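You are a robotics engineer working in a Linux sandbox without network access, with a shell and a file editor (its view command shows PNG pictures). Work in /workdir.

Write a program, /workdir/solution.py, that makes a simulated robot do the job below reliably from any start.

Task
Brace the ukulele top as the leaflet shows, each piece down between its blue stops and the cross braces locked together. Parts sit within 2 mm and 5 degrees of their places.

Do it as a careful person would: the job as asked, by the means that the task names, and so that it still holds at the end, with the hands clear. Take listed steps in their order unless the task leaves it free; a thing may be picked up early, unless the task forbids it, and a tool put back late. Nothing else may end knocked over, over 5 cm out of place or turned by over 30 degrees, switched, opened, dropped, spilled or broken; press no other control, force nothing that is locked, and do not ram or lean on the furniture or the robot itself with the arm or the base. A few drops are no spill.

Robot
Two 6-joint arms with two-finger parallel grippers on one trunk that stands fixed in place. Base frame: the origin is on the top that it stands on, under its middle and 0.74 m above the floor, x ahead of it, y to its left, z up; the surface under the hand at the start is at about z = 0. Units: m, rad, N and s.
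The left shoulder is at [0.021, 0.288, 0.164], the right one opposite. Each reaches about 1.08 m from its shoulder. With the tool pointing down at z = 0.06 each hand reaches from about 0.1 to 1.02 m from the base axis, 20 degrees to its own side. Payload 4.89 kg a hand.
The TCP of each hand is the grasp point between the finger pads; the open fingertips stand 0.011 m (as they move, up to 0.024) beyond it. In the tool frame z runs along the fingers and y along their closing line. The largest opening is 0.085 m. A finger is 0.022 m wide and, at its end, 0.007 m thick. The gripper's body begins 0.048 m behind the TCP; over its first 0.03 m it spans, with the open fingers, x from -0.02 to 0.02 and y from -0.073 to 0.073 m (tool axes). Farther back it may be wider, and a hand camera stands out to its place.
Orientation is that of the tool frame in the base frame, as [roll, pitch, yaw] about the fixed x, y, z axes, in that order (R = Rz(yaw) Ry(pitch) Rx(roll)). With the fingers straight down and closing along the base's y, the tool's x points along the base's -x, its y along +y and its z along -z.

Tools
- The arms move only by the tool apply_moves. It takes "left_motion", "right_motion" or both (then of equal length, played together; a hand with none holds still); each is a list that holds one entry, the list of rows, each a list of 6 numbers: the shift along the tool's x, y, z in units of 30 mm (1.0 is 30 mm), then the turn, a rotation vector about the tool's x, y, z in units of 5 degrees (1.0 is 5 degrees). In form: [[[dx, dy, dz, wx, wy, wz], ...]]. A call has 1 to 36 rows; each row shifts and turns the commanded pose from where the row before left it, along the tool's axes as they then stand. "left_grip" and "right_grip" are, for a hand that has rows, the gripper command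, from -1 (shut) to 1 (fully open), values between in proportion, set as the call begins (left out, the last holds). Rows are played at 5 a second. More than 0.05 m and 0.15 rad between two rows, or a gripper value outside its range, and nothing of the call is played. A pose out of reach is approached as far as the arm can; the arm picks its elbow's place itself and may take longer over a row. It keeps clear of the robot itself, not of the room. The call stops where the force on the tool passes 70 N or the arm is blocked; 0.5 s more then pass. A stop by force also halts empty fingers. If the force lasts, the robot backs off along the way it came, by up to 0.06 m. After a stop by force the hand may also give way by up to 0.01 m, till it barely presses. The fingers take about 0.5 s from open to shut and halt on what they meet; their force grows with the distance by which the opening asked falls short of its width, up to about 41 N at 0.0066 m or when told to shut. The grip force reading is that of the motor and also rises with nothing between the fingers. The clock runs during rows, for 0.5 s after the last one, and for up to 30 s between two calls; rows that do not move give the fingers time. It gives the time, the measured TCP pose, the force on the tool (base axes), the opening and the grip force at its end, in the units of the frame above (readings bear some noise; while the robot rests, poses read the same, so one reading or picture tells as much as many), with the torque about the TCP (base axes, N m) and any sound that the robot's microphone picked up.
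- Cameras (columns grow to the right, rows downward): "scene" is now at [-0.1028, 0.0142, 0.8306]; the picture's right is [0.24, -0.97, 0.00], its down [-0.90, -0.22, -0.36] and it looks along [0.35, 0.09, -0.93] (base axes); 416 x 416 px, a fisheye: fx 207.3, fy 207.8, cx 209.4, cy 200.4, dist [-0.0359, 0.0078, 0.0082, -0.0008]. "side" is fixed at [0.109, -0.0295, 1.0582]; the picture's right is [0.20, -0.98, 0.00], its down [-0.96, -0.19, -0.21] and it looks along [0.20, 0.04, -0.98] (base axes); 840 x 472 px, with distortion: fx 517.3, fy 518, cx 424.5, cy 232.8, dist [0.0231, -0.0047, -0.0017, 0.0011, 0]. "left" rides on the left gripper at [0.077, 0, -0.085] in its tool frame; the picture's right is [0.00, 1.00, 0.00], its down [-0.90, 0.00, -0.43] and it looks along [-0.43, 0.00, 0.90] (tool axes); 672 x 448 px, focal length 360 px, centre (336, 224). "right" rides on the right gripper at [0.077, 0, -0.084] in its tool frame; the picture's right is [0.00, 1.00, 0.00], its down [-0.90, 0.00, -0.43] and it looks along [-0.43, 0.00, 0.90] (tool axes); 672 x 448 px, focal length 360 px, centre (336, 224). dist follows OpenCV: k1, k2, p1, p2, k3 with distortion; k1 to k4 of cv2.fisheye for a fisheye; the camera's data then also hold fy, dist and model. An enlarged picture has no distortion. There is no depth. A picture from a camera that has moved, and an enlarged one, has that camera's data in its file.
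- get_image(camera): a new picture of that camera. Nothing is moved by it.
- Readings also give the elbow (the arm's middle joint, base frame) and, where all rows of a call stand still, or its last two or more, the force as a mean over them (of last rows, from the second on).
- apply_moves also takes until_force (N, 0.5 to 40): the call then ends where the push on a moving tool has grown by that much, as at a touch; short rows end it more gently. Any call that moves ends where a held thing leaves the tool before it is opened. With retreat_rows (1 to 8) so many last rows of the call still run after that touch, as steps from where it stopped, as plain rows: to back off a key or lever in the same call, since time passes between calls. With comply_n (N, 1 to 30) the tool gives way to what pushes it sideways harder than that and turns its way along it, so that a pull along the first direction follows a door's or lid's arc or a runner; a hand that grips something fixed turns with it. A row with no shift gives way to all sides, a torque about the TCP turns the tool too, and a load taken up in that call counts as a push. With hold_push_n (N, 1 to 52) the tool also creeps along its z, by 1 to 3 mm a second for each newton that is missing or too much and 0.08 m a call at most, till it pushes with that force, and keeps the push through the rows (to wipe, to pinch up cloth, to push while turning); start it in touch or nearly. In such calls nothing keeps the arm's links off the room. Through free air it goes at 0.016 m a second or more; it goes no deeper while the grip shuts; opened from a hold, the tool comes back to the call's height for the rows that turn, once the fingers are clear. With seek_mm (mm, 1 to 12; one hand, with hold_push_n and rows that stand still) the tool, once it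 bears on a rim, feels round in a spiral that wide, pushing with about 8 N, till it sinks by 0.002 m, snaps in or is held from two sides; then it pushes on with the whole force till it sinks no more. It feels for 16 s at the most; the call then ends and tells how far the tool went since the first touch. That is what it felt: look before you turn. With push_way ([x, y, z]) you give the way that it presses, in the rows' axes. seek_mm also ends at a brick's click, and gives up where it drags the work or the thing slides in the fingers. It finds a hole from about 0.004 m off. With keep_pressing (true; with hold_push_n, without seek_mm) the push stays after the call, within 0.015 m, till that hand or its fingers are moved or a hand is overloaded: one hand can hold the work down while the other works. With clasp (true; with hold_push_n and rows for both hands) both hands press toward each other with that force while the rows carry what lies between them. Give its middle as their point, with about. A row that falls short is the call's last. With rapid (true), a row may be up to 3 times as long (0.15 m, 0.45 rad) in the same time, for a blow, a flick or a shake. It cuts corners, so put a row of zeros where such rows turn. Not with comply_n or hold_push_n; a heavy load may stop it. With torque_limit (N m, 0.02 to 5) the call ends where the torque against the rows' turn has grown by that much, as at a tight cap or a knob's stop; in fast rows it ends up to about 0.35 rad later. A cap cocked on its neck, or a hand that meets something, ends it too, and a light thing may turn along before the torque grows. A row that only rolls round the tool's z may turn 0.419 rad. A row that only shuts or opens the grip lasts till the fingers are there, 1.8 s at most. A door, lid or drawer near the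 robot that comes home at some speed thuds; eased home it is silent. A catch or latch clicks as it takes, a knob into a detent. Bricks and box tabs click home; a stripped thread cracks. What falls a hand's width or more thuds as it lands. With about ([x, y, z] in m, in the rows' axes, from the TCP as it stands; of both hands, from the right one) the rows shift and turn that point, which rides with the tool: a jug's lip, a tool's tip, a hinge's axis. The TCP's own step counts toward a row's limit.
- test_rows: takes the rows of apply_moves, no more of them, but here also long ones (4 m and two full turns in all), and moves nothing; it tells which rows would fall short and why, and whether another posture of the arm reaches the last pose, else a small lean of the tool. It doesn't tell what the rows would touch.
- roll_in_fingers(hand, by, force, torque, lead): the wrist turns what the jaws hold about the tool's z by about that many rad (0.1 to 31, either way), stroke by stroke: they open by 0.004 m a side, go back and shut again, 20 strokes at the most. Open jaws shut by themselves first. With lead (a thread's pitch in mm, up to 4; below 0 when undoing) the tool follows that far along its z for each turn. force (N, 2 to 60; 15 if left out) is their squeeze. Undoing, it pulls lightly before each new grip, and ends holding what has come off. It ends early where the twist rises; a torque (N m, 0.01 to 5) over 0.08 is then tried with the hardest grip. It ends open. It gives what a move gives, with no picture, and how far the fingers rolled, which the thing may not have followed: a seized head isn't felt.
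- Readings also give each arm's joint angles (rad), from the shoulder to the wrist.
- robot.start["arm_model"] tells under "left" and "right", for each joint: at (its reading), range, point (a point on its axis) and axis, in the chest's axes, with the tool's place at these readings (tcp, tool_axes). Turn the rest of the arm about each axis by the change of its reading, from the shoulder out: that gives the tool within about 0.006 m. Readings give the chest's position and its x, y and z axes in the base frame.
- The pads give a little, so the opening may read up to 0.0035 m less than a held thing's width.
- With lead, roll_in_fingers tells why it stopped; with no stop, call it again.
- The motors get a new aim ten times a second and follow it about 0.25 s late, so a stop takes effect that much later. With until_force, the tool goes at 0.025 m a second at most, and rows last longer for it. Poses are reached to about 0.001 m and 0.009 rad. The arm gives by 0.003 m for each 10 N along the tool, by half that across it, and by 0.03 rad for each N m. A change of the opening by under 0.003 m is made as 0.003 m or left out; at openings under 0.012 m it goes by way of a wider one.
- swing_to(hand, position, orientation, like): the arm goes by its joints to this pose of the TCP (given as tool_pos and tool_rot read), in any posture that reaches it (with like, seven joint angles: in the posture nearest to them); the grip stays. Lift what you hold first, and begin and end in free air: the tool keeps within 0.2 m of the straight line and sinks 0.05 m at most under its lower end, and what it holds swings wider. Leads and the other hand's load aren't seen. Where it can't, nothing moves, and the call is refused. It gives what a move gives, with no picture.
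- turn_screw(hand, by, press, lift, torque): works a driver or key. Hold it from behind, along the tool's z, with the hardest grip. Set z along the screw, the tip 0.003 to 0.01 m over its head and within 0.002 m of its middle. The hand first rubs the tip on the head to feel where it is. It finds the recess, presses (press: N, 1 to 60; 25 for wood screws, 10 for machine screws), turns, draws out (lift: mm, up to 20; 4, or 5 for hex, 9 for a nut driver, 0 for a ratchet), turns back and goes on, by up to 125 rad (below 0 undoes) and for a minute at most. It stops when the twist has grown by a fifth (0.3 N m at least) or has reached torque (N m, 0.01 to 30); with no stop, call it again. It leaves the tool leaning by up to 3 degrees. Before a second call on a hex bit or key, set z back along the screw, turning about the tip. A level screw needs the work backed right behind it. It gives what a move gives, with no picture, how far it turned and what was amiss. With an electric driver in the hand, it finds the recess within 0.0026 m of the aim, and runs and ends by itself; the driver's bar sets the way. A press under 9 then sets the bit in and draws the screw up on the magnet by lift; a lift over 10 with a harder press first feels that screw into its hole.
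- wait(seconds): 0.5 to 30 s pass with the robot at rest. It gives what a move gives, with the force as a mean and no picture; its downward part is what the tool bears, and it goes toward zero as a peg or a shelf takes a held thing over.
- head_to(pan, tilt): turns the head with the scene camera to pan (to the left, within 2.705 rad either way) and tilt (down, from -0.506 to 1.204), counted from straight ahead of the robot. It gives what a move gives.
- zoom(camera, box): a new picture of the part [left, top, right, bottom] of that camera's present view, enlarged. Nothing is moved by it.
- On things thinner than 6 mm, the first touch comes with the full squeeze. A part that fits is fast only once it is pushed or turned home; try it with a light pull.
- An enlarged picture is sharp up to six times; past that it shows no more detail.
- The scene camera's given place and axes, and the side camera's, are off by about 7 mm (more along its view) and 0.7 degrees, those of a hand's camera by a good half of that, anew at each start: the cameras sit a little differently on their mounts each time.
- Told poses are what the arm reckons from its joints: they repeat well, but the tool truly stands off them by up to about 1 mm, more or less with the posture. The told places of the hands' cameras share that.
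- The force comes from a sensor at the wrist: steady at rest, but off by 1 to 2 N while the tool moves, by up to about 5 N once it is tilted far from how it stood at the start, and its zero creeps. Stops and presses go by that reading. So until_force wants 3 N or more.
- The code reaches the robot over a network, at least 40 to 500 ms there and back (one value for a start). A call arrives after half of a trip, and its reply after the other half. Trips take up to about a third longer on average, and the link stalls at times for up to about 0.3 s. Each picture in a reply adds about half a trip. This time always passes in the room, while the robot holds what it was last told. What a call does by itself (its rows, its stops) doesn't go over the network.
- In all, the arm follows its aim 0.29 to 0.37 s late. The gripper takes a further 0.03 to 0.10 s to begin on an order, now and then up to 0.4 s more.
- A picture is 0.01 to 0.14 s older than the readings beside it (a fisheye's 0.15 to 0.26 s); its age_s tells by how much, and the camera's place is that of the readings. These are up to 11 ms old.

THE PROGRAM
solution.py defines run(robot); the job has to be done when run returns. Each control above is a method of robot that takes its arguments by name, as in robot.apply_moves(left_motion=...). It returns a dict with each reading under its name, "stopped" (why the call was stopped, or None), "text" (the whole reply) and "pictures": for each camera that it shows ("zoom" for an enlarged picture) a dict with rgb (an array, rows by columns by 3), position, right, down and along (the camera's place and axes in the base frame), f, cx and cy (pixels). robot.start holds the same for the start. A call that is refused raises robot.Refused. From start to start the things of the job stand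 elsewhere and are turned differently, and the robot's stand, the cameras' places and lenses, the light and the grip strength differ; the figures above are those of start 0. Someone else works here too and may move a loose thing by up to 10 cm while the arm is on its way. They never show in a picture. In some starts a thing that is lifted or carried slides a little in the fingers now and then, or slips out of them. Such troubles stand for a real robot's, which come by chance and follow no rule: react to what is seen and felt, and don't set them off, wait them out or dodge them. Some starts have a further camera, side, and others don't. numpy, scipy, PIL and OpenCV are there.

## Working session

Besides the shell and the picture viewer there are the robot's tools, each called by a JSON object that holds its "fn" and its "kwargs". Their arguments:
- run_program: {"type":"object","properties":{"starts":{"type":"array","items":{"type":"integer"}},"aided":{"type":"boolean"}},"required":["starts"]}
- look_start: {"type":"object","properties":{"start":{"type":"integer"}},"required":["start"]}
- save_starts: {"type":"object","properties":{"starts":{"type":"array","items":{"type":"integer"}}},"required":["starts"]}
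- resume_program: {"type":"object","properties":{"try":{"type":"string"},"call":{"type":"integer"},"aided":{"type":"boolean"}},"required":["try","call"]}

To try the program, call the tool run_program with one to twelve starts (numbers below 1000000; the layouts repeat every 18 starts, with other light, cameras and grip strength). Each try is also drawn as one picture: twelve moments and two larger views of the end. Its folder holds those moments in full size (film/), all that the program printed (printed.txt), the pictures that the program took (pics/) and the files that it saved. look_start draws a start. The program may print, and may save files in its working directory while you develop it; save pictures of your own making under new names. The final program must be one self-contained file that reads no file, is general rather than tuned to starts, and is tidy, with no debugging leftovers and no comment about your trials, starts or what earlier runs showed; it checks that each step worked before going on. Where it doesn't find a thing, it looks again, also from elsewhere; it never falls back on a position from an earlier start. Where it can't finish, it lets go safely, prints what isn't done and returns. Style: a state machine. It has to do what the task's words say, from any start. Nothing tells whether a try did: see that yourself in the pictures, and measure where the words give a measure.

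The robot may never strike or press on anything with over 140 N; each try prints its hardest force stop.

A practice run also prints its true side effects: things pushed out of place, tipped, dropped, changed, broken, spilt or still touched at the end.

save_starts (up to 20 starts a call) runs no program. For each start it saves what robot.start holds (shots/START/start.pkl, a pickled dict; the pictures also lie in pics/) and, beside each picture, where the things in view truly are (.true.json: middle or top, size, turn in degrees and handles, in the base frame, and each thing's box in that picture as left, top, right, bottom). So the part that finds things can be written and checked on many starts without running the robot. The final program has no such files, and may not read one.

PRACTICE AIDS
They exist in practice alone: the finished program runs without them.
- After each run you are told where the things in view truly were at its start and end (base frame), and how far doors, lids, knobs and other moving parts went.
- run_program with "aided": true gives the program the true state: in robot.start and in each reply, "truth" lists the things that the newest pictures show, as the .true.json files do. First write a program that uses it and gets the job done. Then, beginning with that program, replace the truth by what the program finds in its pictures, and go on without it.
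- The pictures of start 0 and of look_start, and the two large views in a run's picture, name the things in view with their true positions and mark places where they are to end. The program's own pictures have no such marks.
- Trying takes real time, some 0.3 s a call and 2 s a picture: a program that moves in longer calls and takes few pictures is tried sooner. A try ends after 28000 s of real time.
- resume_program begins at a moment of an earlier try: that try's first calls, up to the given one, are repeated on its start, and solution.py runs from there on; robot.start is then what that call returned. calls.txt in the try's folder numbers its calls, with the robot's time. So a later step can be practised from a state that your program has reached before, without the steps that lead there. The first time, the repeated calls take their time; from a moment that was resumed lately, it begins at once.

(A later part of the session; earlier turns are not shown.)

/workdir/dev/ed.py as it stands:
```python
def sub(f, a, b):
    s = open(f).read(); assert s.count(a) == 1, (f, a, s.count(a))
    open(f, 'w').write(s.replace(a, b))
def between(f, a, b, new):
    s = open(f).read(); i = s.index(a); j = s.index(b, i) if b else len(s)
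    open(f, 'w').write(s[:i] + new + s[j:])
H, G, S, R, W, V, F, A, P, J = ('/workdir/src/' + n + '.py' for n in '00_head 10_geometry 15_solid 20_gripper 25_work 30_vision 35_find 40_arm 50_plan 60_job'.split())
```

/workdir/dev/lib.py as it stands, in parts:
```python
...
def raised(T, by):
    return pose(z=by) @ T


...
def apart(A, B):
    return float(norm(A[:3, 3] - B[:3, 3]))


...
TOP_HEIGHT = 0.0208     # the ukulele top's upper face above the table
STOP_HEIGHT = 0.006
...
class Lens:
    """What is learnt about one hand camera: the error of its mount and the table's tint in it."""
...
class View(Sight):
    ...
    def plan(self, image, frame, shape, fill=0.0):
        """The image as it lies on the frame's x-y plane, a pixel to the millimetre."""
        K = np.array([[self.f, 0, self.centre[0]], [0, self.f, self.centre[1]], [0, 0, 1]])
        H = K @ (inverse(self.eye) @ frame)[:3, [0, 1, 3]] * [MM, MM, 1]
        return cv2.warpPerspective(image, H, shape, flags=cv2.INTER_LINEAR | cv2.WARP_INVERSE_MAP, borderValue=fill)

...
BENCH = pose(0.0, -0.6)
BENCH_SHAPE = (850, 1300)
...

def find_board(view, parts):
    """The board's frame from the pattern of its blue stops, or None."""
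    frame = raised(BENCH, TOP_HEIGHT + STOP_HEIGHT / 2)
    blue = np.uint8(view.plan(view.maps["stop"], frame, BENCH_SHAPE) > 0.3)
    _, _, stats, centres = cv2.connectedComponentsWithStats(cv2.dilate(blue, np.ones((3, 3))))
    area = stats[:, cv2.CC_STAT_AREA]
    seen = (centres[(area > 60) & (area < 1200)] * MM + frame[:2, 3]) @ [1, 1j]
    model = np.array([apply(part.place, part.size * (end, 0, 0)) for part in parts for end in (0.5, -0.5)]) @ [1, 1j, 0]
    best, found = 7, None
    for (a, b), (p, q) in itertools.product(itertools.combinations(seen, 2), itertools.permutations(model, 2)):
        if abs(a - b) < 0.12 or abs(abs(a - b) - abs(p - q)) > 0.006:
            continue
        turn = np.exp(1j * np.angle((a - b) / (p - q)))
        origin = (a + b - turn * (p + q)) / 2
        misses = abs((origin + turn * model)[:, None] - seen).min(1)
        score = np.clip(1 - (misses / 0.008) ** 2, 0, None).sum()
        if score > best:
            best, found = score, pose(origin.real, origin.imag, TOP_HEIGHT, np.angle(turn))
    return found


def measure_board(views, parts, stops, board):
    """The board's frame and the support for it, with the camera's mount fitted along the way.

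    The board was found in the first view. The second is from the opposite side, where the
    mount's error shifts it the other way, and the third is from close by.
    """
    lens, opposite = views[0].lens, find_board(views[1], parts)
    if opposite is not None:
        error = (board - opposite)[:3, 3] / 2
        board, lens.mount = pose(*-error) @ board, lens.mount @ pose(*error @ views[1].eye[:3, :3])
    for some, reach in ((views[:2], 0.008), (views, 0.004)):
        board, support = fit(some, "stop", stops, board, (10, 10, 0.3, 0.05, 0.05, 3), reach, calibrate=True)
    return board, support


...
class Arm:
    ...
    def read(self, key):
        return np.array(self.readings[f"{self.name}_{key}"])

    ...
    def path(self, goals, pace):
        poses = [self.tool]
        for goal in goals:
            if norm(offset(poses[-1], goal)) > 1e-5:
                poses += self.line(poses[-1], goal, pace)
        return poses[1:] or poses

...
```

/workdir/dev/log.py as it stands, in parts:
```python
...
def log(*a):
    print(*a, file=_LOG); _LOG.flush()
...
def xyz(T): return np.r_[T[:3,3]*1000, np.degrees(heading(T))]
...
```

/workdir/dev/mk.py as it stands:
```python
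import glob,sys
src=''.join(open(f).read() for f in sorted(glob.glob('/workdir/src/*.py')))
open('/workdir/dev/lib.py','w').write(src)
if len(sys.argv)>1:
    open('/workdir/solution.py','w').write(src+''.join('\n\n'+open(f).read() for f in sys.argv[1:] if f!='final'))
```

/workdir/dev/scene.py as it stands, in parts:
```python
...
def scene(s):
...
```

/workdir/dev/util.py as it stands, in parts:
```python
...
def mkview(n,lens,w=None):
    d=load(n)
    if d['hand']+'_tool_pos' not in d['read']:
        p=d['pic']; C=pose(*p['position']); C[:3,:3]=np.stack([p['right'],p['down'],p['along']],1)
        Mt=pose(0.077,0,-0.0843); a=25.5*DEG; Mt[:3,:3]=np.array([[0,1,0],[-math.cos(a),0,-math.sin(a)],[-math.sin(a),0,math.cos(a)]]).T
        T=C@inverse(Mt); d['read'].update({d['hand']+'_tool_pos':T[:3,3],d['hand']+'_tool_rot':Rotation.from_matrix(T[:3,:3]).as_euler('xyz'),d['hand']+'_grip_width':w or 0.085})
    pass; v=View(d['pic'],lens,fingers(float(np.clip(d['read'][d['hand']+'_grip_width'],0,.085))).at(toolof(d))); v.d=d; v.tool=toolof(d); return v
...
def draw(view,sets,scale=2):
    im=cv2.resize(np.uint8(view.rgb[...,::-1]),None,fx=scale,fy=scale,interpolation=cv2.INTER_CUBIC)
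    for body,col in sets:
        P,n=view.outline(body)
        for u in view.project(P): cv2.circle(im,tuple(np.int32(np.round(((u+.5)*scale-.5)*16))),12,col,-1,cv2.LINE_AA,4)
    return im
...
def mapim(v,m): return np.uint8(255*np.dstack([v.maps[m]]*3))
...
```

View /workdir/view/pl.png

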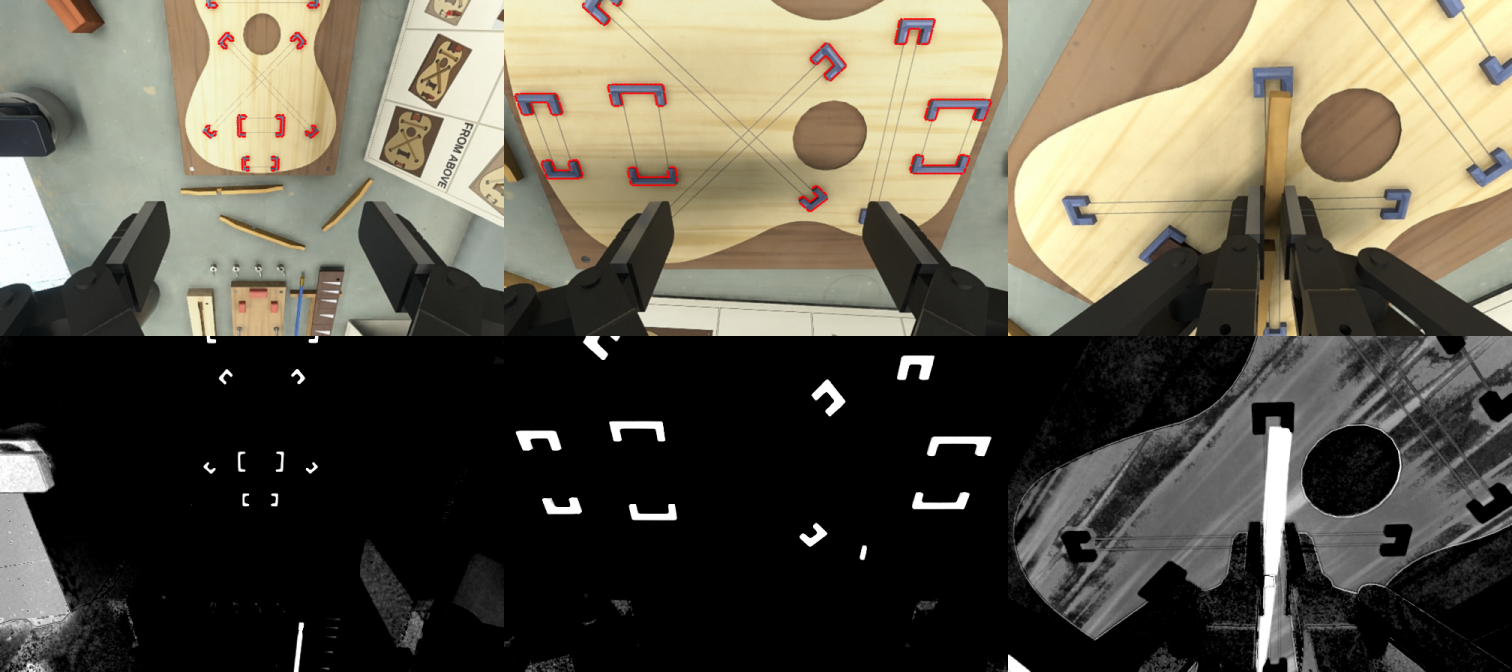

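```bash
cd /workdir; cat > dev/t18.py <<'E'
from scene import *
r='031_start131'; job=scene(5); b=job.bench
l=Lens(); vs=[mkview(f'runs/{r}/v{n:03d}.pkl',l) for n in (1,2,4,5)][1:]
for v in vs:
    B=find_board(v,b.parts); print(None if B is None else xyz(B))
    frame = raised(BENCH, TOP_HEIGHT + STOP_HEIGHT / 2)
    blue = np.uint8(v.plan(v.maps["stop"], frame, BENCH_SHAPE) > 0.3)
    _, _, stats, centres = cv2.connectedComponentsWithStats(cv2.dilate(blue, np.ones((3, 3))))
    print(sorted(stats[1:,4]))
cv2.imwrite('view/pl.png',np.hstack([draw(vs[1],[],1),mapim(vs[1],'stop')]))
E
python3 dev/t18.py
```

```text
[371.76  77.3   20.8  -90.39]
[np.int32(9), np.int32(9), np.int32(9), np.int32(12), np.int32(12), np.int32(12), np.int32(12), np.int32(15), np.int32(15), np.int32(15), np.int32(15), np.int32(16), np.int32(17), np.int32(18), np.int32(18), np.int32(19), np.int32(19), np.int32(21), np.int32(22), np.int32(25), np.int32(28), np.int32(35), np.int32(38), np.int32(48), np.int32(49), np.int32(53), np.int32(67), np.int32(70), np.int32(82), np.int32(129), np.int32(133), np.int32(254), np.int32(261), np.int32(262), np.int32(263), np.int32(270), np.int32(294), np.int32(334), np.int32(343), np.int32(348), np.int32(2419), np.int32(2583), np.int32(3457)]
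None
[np.int32(9), np.int32(9), np.int32(12), np.int32(18), np.int32(19), np.int32(24), np.int32(36), np.int32(38), np.int32(43), np.int32(56), np.int32(153), np.int32(156), np.int32(219), np.int32(271), np.int32(272), np.int32(278), np.int32(281), np.int32(285), np.int32(287), np.int32(408), np.int32(409)]
[356.49  71.33  20.8  -90.01]
[np.int32(9), np.int32(9), np.int32(9), np.int32(9), np.int32(12), np.int32(15), np.int32(15), np.int32(18), np.int32(18), np.int32(19), np.int32(21), np.int32(26), np.int32(31), np.int32(64), np.int32(102), np.int32(107), np.int32(108), np.int32(141), np.int32(294), np.int32(296), np.int32(314), np.int32(372), np.int32(389), np.int32(389), np.int32(419), np.int32(433), np.int32(480)]
```

View /workdir/view/pl.png

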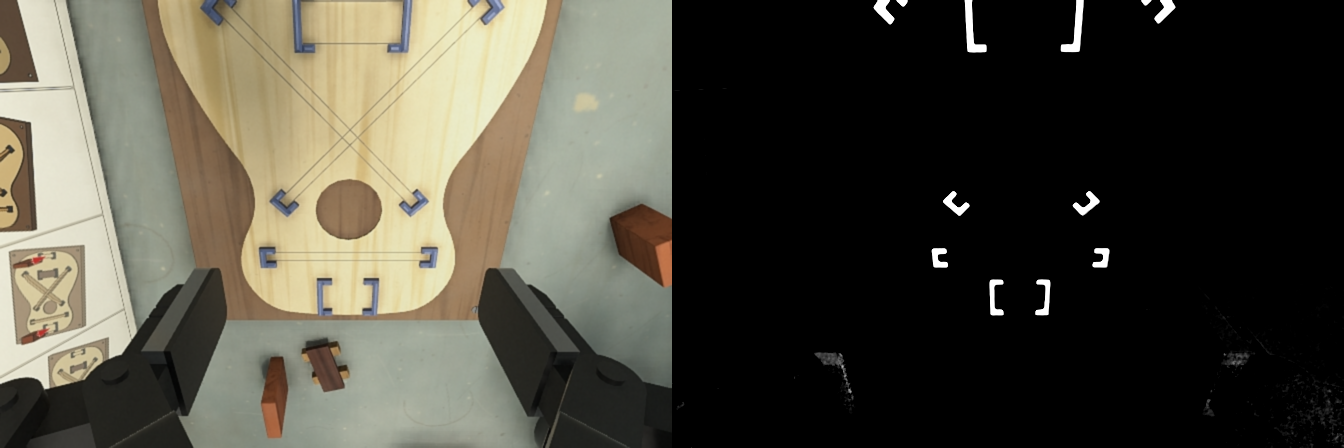

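```bash
cd /workdir; cat > /tmp/e.py <<'E'
import sys; sys.path.insert(0,'/workdir/dev')
from ed import *
sub(F,'''def find_board(view, parts):
    """The board's frame from the pattern of its blue stops, or None."""''','''def find_board(view, parts, least=7):
    """The board's frame from the pattern of its blue stops, or None if too few of them match."""''')
sub(F,'best, found = 7, None','best, found = least, None')
sub(F,'find_board(views[1], parts)\n    if opposite is not None:','find_board(views[1], parts, least=4)\n    if opposite is not None and apart(board, opposite) < 0.07:')
E
python3 /tmp/e.py; python3 dev/mk.py; cat > dev/t18.py <<'E'
from scene import *
import glob,re
job=scene(5); b=job.bench
for r in sorted(glob.glob('runs/03[01]_start*')+glob.glob('runs/026_start*')):
    txt=open(r+'/log.txt').read().split('== search')[0].split('== study')[0]; out=r[5:]
    for h in ('right','left'):
        ns=[int(x) for x in re.findall(r'pic v(\d+) '+h,txt)]; ns=[ns[0],ns[1],ns[3],ns[4]] if h=='right' else ns[:4]
        l=Lens(); vs=[mkview(f'{r}/v{n:03d}.pkl',l) for n in ns][1:]
        B,s=measure_board(vs,b.parts,b.stops,find_board(vs[0],b.parts))
        out+=f' {h[0]} {"-" if find_board(vs[1],b.parts,4) is None else "+"} {B[0,3]*1000:.1f} {B[1,3]*1000:.1f} {s:.2f}'
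    print(out)
E
python3 dev/t18.py | paste - - 
```

```text
026_start108 r + 318.4 15.6 1.00 l + 318.4 16.3 1.00	026_start109 r + 367.6 116.0 1.00 l + 368.1 116.2 1.00
026_start110 r + 318.6 115.8 1.00 l + 317.4 116.6 1.00	026_start111 r + 368.7 65.7 1.00 l + 368.4 66.2 1.00
026_start112 r + 367.8 66.6 1.00 l + 368.6 66.1 1.00	026_start113 r + 366.4 67.4 1.00 l + 368.8 66.6 1.00
026_start114 r + 367.8 66.4 1.00 l + 368.0 67.2 1.00	026_start115 r + 367.8 16.8 1.00 l + 368.0 16.2 1.00
026_start116 r + 367.8 16.5 1.00 l + 368.2 17.0 1.00	030_start117 r + 368.7 65.7 1.00 l + 368.6 66.6 1.00
030_start118 r + 317.4 116.1 1.00 l + 318.0 115.7 1.00	030_start119 r + 367.9 66.9 1.00 l + 367.6 65.6 1.00
030_start120 r + 367.4 66.0 1.00 l + 367.8 66.2 1.00	030_start121 r + 368.9 67.2 1.00 l + 368.4 66.0 1.00
030_start122 r + 368.1 66.0 1.00 l + 367.3 65.8 1.00	030_start123 r + 317.4 65.7 1.00 l + 318.0 66.0 0.99
030_start124 r + 369.2 65.3 1.00 l + 368.1 66.0 1.00	030_start125 r + 367.2 66.1 1.00 l + 367.9 66.1 1.00
031_start127 r + 367.5 115.9 1.00 l + 367.8 115.8 1.00	031_start128 r + 316.9 116.0 1.00 l + 318.4 116.5 1.00
031_start129 r + 369.0 66.3 1.00 l + 367.7 65.9 1.00	031_start130 r + 369.1 66.5 1.00 l + 368.7 66.3 1.00
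031_start131 r + 366.5 65.7 1.00 l + 367.7 65.6 1.00	031_start132 r + 366.6 66.7 1.00 l + 367.2 66.2 1.00
031_start133 r + 367.9 16.7 1.00 l + 368.3 16.7 1.00	031_start134 r + 367.9 15.3 1.00 l + 368.3 15.8 1.00
```

```bash
cd /workdir; awk 'length>120' src/*.py; python3 dev/mk.py final; wc solution.py; grep -n "open(\|pickle\|json\|imwrite\|imread\|TODO\|debug\|truth" solution.py; grep -n "print" solution.py
```

```text
 1569  9618 76767 solution.py
560:def find_footprints(view, material, size, level):
654:        for frame in find_footprints(view, part.wood, size, level):
1202:                print(f"{self.part.name}, {state.__name__}: {trouble}")
1206:        print("Not in place: " + ", ".join(undone) if undone else "The top is braced.")
```

```bash
cd /workdir; sed -n 1,420p solution.py
```

```text
"""Braces the ukulele top: bridge plate, both cross braces, straight brace and the two blocks.

The hand cameras find the board and the pieces by fitting their outlines. A state machine
(`Job`) then takes one piece after the other, lines it up with its blue stops, seats it and
checks it by eye and by touch. A piece that is moved or lost is looked for again.
Lengths are in metres and angles in radians unless millimetres or degrees are named.
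"""

import collections
import copy
import functools
import itertools
import math

import cv2
import numpy as np
from numpy.linalg import norm
from scipy.spatial import ConvexHull
from scipy.spatial.transform import Rotation

MM = 0.001
DEG = math.pi / 180


# ---------------------------------------------------------------- poses

def pose(x=0.0, y=0.0, z=0.0, yaw=0.0):
    c, s = math.cos(yaw), math.sin(yaw)
    return np.array([[c, -s, 0, x], [s, c, 0, y], [0, 0, 1, z], [0, 0, 0, 1.0]])


def twist(x=0.0, y=0.0, z=0.0, rx=0.0, ry=0.0, rz=0.0):
    """The pose made of a shift and a rotation vector."""
    T = pose(x, y, z)
    T[:3, :3] = cv2.Rodrigues(np.array([rx, ry, rz], float))[0]
    return T


def spanned(x, y):
    """The rotation that has these x and y axes."""
    T = pose()
    T[:3, :3] = Rotation.from_matrix(np.stack([x, y, np.cross(x, y)], 1)).as_matrix()
    return T


def inverse(T):
    back = pose(*-T[:3, 3] @ T[:3, :3])
    back[:3, :3] = T[:3, :3].T
    return back


def offset(A, B):
    """Shift and rotation vector that lead from A to B, in A's axes."""
    D = inverse(A) @ B
    return np.r_[D[:3, 3], Rotation.from_matrix(D[:3, :3]).as_rotvec()]


def apply(T, points):
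    return points @ T[:3, :3].T + T[:3, 3]


def heading(T):
    return math.atan2(T[1, 0], T[0, 0])


def wrap(angle):
    return (angle + math.pi) % (2 * math.pi) - math.pi


def raised(T, by):
    return pose(z=by) @ T


def at_height(T, z):
    return raised(T, z - T[2, 3])


def apart(A, B):
    return float(norm(A[:3, 3] - B[:3, 3]))


def hanging(x, y, z, towards):
    """A tool pose with the fingers down and the camera on the side `towards`."""
    return pose(x, y, z, towards) @ np.diag([1.0, -1.0, -1.0, 1.0])


def plumb(T):
    return hanging(*T[:3, 3], heading(T))


def backed(T, by):
    """The tool pose drawn back along the fingers."""
    return T @ pose(z=-by)


AXES = np.vstack([np.eye(3), -np.eye(3)])
RIGHT_ANGLES = [spanned(x, y).round() for x in AXES for y in AXES if x @ y == 0]


def squared(T):
    """The turn by right angles that comes nearest to the pose's."""
    return max(RIGHT_ANGLES, key=lambda R: np.trace(R.T @ T))


# ---------------------------------------------------------------- bodies

class Body:
    """A set of convex solids, each given by sixteen corners and ten planes, which may repeat."""

    def __init__(self, corners=np.zeros((0, 16, 3)), planes=np.zeros((0, 10, 4))):
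        self.corners, self.planes = corners, planes

    def __add__(self, other):
        return Body(np.vstack([self.corners, other.corners]), np.vstack([self.planes, other.planes]))

    @property
    def points(self):
        return self.corners.reshape(-1, 3)

    def at(self, T):
        return Body(apply(T, self.corners), self.planes @ inverse(T))

    def heights(self, points):
        """How far the points lie above each plane of each solid."""
        return np.tensordot(points, self.planes[..., :3], (-1, -1)) + self.planes[..., 3]

    def clearance(self, other):
        """A lower bound on the distance to the other body; negative where the two overlap."""
        mine = self.heights(other.corners).min(1).max(-1)
        theirs = other.heights(self.corners).min(1).max(-1)
        return np.maximum(mine.T, theirs).min(initial=1.0)

    def hides(self, eye, points, margin):
        """Which of the points the body, grown by the margin, hides from the eye."""
        a, b = self.heights(eye) - margin, self.heights(points) - margin
        t = a / np.where(a == b, 1e-12, a - b)
        enter = np.where(a >= b, t, 0).max(-1)
        leave = np.where(a < b, t, 1).min(-1)
        return (np.maximum(enter, 0) < np.minimum(leave, 1)).any(-1)


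NOTHING = Body()


def hull(corners):
    """The solid round these corners, which are given in millimetres."""
    corners = MM * np.array(corners, float)
    planes = np.unique(ConvexHull(corners).equations.round(7), axis=0)
    return Body(np.resize(corners, (1, 16, 3)), np.resize(planes, (1, 10, 4)))


def loft(*layers):
    """The solid through two or three level rectangles (z, x0, x1, y0, y1)."""
    return hull([(x, y, z) for z, x0, x1, y0, y1 in layers for x in (x0, x1) for y in (y0, y1)])


def pillar(rx, ry, z0, z1):
    """An eight-sided prism round an ellipse with these radii."""
    return hull([(sx * rx * a, sy * ry * b, z) for sx in (1, -1) for sy in (1, -1)
                 for a, b in ((1, 0.45), (0.45, 1)) for z in (z0, z1)])


def box(x0, x1, y0, y1, z0, z1):
    return loft((z0, x0, x1, y0, y1), (z1, x0, x1, y0, y1))


def pair(body):
    """The body and its copy half a turn round."""
    return body + body.at(pose(yaw=math.pi))


# ---------------------------------------------------------------- the gripper

WIDE_OPEN = 0.085
PICK_PLAY, RELEASE_PLAY = 0.012, 0.008      # how much wider than a piece the fingers open
PALM = (pillar(38, 45, -160, -48) + pillar(46, 46, -300, -150)
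        + box(38, 103, -35, 35, -120, -66) + box(-63, -30, -30, 30, -115, -72))


def tip(opening):
    """How far the fingertips stand beyond the TCP at this opening."""
    return 0.92 * math.sqrt(0.05715 ** 2 - (opening / 2 - 0.0049) ** 2) - 0.0286


@functools.lru_cache(None)
def fingers(opening):
    """Both fingers with their links, in the tool frame."""
    end, y = tip(opening) / MM, opening / MM / 2
    return pair(box(-11, 11, y, y + 7, end - 6, end) + box(-11, 11, y, y + 13.5, end - 38, end - 6)
                + loft((end - 36, -15, 15, y + 2, y + 20), (end - 43, -20, 20, y + 2, y + 33), (-70, -20, 20, 5, 73)))


@functools.lru_cache(None)
def hand_room(width, play):
    """The room that the hand needs to come in along its fingers and shut on this width."""
    opened = fingers(width + play)
    return PALM + fingers(width) + opened + opened.at(pose(z=-0.025))


# ---------------------------------------------------------------- the kit

TOP_HEIGHT = 0.0208     # the ukulele top's upper face above the table
STOP_HEIGHT = 0.006
JOINT_PLAY = 0.0005     # how far the cross braces may be out of line and still lock
NOTCH_AT, NOTCH_WIDTH, SCALLOP, BRACE_END = -23, 9.3, 32, 7.5       # millimetres

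TABLE = box(-300, 1000, -900, 900, -50, 0)
BOARD = box(-173, 167, -132, 132, -21, 0)
LEAFLET_WIDTH, LEAFLET_LEAN = 420, math.atan2(134, 265)
LEAFLET = loft((0, -10, 193, -215, 215), (270, 126, 137, -215, 215))
PLATE_REST = pair(box(16, 24, -20, 20, -9, 0))

# Round the board, in its frame: the wall behind the bench, and the workplaces to either side.
WORKPLACE = 392         # millimetres from the crossing to where the next workplace begins
WALL = box(-1200, 1200, 425, 700, -50, 900)
NEXT_LEAFLET = LEAFLET.at(pose(-0.704, 0.012, -TOP_HEIGHT, math.pi / 2))
NEIGHBOURS = pair(box(WORKPLACE, 1200, -425, 425, -21, 20))

Grip = collections.namedtuple("Grip", "pose width depth cost")


class Part:
    """One piece of the kit. Its frame has x along it and the origin in the middle of its foot.

    `at` is where it was last seen, or None; `foot` is how high above the table it is laid out;
    `kin` are the other pieces of the same wood.
    """

    def __init__(self, name, wood, size, place, foot=0.0, notch=None):
        self.name, self.wood, self.foot, self.notch = name, wood, foot, notch
        self.brace = wood == "spruce"
        self.size = np.array(size) * MM
        self.middle = pose(z=self.size[2] / 2)
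        self.blank, self.body = self.shape(*size, None), self.shape(*size, notch)
        self.place = pose(place[0] * MM, place[1] * MM, 0, place[2] * DEG)
        self.stops = pair(self.stop(*size[:2])).at(self.place)
        self.grips = list(self.list_grips())
        self.at, self.done, self.miss, self.tries, self.kin = None, False, None, 0, []

    def shape(self, length, width, height, notch):
        end, side = length / 2, width / 2
        if not self.brace:
            return box(-end, end, -side, side, 0, height)

        def stretch(x0, x1):
            flat = np.clip((x0, x1), SCALLOP - end, end - SCALLOP)
            return loft((0, x0, x1, -side, side), (BRACE_END, x0, x1, -side, side), (height, *flat, -side, side))

        if not notch:
            return stretch(-end, end)
        x0, x1, z = NOTCH_AT - NOTCH_WIDTH / 2, NOTCH_AT + NOTCH_WIDTH / 2, 0 if notch == "up" else height / 2
        return stretch(-end, x0) + stretch(x1, end) + box(x0, x1, -side, side, z, z + height / 2)

    @staticmethod
    def stop(length, width):
        end, side = length / 2 + 0.5, width / 2 + 0.5
        bars = [(end, end + 5, -side - 5, side + 5),
                (end - 8.5, end, side, side + 5), (end - 8.5, end, -side - 5, -side)]
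        return sum((loft((0, x0, x1, y0, y1), (4.1, x0, x1, y0, y1), (5.9, x0 + 1.8, x1 - 1.8, y0 + 1.8, y1 - 1.8))
                    for x0, x1, y0, y1 in bars), NOTHING)

    def extent(self, T):
        """The part's size along the axes in which it has this square pose."""
        return abs(T[:3, :3] @ self.size)

    def turned(self, rotation):
        return self.middle @ rotation @ inverse(self.middle)

    def lies(self):
        """Each way in which it can rest on a level face, with its longer side along x."""
        found = {}
        for rotation in RIGHT_ANGLES:
            length, width, height = self.extent(rotation)
            if length > width and height < min(5 * width, 0.06):
                key = rotation[2, 2], rotation[2, 1]
                found.setdefault(key if self.brace else height, pose(z=height / 2) @ rotation @ inverse(self.middle))
        return list(found.values())

    def slots(self):
        """Its place on the board in each of the ways round that come to the same."""
        turns = [R for R in RIGHT_ANGLES if abs(R.diagonal()).all()]
        if self.brace:
            turns = [R for R in turns if R[2, 2] > 0 and (R[0, 0] > 0 or not self.notch)]
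        return [self.place @ self.turned(R) for R in turns]

    def list_grips(self):
        """Tool poses, in the part's frame, that hold it not too far from the end on the camera's side."""
        shifts = np.array([0, 8, -8, 18, -18, 23, 30, 45, 60]) * MM
        for rotation, shift, lean in itertools.product(RIGHT_ANGLES, shifts, (0, 0.25, -0.25, 0.5, -0.5)):
            length, width, height = self.extent(rotation.T)
            spare = SCALLOP * MM if self.brace else 0.003
            if width > 0.066 or height > 0.06 or length / 2 - shift > 0.084 or abs(shift) > length / 2 - spare:
                continue
            full = min(0.022, height - np.clip(0.2 * height, 0.0012, 0.003))
            for depth in {full, full + 0.7 * self.foot, full if lean or self.foot else 0.55 * full}:
                tips = twist(shift, 0, depth - height / 2 - 0.011 * abs(lean), ry=lean)
                T = backed(self.middle @ rotation @ tips, tip(width))
                cost = 3 * abs(shift) / length + 10 * width + 10 * abs(lean) + 8 * max(0, 1 - depth / full)
                cost += 2 * (depth < 0.004) + 1.5 * bool(self.notch and abs(T[0, 3] - NOTCH_AT * MM) < 0.016)
                yield Grip(T, width, depth, cost)

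    def spine(self, T):
        """Points along the middle of the part lying at T."""
        return apply(T @ self.middle, np.linspace(-0.4, 0.4, 15)[:, None] * (self.size[0], 0, 0))

    def level_frame(self, T):
        """A level frame at the middle of the part lying at T, with x along its flatter long side."""
        along = T[:2, 0] if abs(T[2, 0]) < 0.7 else T[:2, 2]
        return pose(*(T @ self.middle)[:3, 3], math.atan2(along[1], along[0]))


def kit():
    """The pieces in the leaflet's order. Places count from the crossing, x towards the tail."""
    half = -NOTCH_AT * math.sqrt(0.5)
    parts = [Part("bridge plate", "rosewood", (64, 24, 5), (74, 0, 90), foot=0.009),
             Part("lower cross brace", "spruce", (194, 8, 16), (half, half, 45), notch="up"),
             Part("upper cross brace", "spruce", (194, 8, 16), (half, -half, -45), notch="down"),
             Part("straight brace", "spruce", (140, 8, 15), (-102, 0, 90)),
             Part("end block", "mahogany", (52, 14, 58), (142, 0, 90)),
             Part("neck block", "mahogany", (44, 28, 52), (-144, 0, 90))]
    for part in parts:
        part.kin = [other for other in parts if other is not part and other.wood == part.wood]
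    return parts


def bodies(parts):
    """Those of the parts whose places are known, as one body."""
    return sum((part.body.at(part.at) for part in parts if part.at is not None), NOTHING)


# ---------------------------------------------------------------- seeing

# For each material the hue (degrees) and the strength of its tint against the grey table,
# as the four corners of a window that rises, holds and falls.
TINTS = {"stop": ((-160, -130, -70, -40), (0.02, 0.2, 0.7, 1.0)),
         "spruce": ((36, 49, 80, 100), (0.05, 0.48, 0.8, 1.0)),
         "mahogany": ((14, 22, 34, 42), (0.15, 0.48, 0.8, 1.0)),
         "rosewood": ((-12, 2, 21, 30), (0.04, 0.24, 0.44, 0.54))}
MOUNT_DOUBT = (3, 3, 7, 0.4, 0.4, 0.4)      # how far a camera may sit off its told place (mm, degrees)
SWAY = 0.15 * DEG                           # how far its aim may differ from posture to posture


class Lens:
    """What is learnt about one hand camera: the error of its mount and the table's tint in it."""

    def __init__(self):
        self.mount, self.tint = pose(), None


class Sight:
    """A hand camera in one place. `own` are the fingers that stand in its way."""

    def __init__(self, picture, lens, own):
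        self.lens, self.own = lens, own
        self.f, self.centre = picture["f"], np.array([picture["cx"], picture["cy"]])
        self.size = np.array(picture["rgb"].shape[1::-1])
        self.told = pose(*picture["position"]) @ spanned(picture["right"], picture["down"])

    @property
    def eye(self):
        return self.told @ self.lens.mount

    def project(self, points):
        d = apply(inverse(self.eye), points)
        return self.centre + self.f * d[..., :2] / np.maximum(d[..., 2:], 0.01)

    def shows(self, points, hiders=NOTHING):
        """Which of the points are in the picture and not hidden."""
        uv, eye = self.project(points), self.eye[:3, 3]
        inside = ((uv > 3) & (uv < self.size - 4)).all(-1)
        return inside & ~self.own.hides(eye, points, 0.0025) & ~hiders.hides(eye, points, 0.001)


class View(Sight):
    """One picture, with a map for each material of how much each pixel looks like it."""

    def __init__(self, picture, lens, own):
        super().__init__(picture, lens, own)
        self.rgb = cv2.GaussianBlur(picture["rgb"].astype(np.float32), (0, 0), 0.7)
        log = np.log(self.rgb + 6)
        tint = log[..., :2] - log[..., 1:]
        if lens.tint is None:
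            lens.tint = table_tint(tint)
        red, yellow = np.moveaxis(tint - lens.tint, -1, 0)
        burnt = np.clip((self.rgb - 240) / 12, 0, 1)        # a channel at its limit hides part of the tint
        red, yellow = red + 0.1 * (burnt[..., 0] - burnt[..., 2]), yellow * (1 + 0.6 * burnt[..., 1])
        hue, strength = np.arctan2(yellow, red) / DEG, np.hypot(yellow, red)
        self.maps = {name: np.float32(np.interp(hue, hues, (0, 1, 1, 0)) * np.interp(strength, strengths, (0, 1, 1, 0)))
                     for name, (hues, strengths) in TINTS.items()}
        light = self.rgb.max(-1)
        shaded = np.clip(4.2 - 10 * light / np.median(light[::4, ::4]), 0, 1) * np.clip(red / 0.08, 0, 1)
        self.maps["rosewood"] = np.float32(np.max([self.maps["rosewood"], shaded, np.clip(2 - light / 20, 0, 1)], 0))
        self.grey = strength < 0.15

    def sample(self, image, uv):
        uv = uv.astype(np.float32)
        flat = uv.reshape(len(uv), -1, 2)
        out = cv2.remap(image, flat, None, cv2.INTER_LINEAR, borderMode=cv2.BORDER_REPLICATE)
        return out.reshape(uv.shape[:-1] + image.shape[2:])

    def plan(self, image, frame, shape, fill=0.0):
        """The image as it lies on the frame's x-y plane, a pixel to the millimetre."""
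        K = np.array([[self.f, 0, self.centre[0]], [0, self.f, self.centre[1]], [0, 0, 1]])
        H = K @ (inverse(self.eye) @ frame)[:3, [0, 1, 3]] * [MM, MM, 1]
        return cv2.warpPerspective(image, H, shape, flags=cv2.INTER_LINEAR | cv2.WARP_INVERSE_MAP, borderValue=fill)

    def covered(self, body):
        """The pixels that the body covers."""
        mask = np.zeros(self.rgb.shape[:2], np.uint8)
        for uv in np.clip(self.project(body.corners), -4000, 4000):
            cv2.fillConvexPoly(mask, cv2.convexHull(np.int32(np.round(uv * 16))), 1, shift=4)
        return mask > 0

    def bare(self, body):
        """Whether there is nothing but table to be seen where the body would be."""
        return self.shows(body.points).all() and self.grey[self.covered(body)].mean() > 0.99

    def outline(self, body, hiders=NOTHING):
        """Points along the visible silhouette of the body, with its outward normals."""
        points, normals = [np.zeros((0, 3))], [np.zeros((0, 2))]
```

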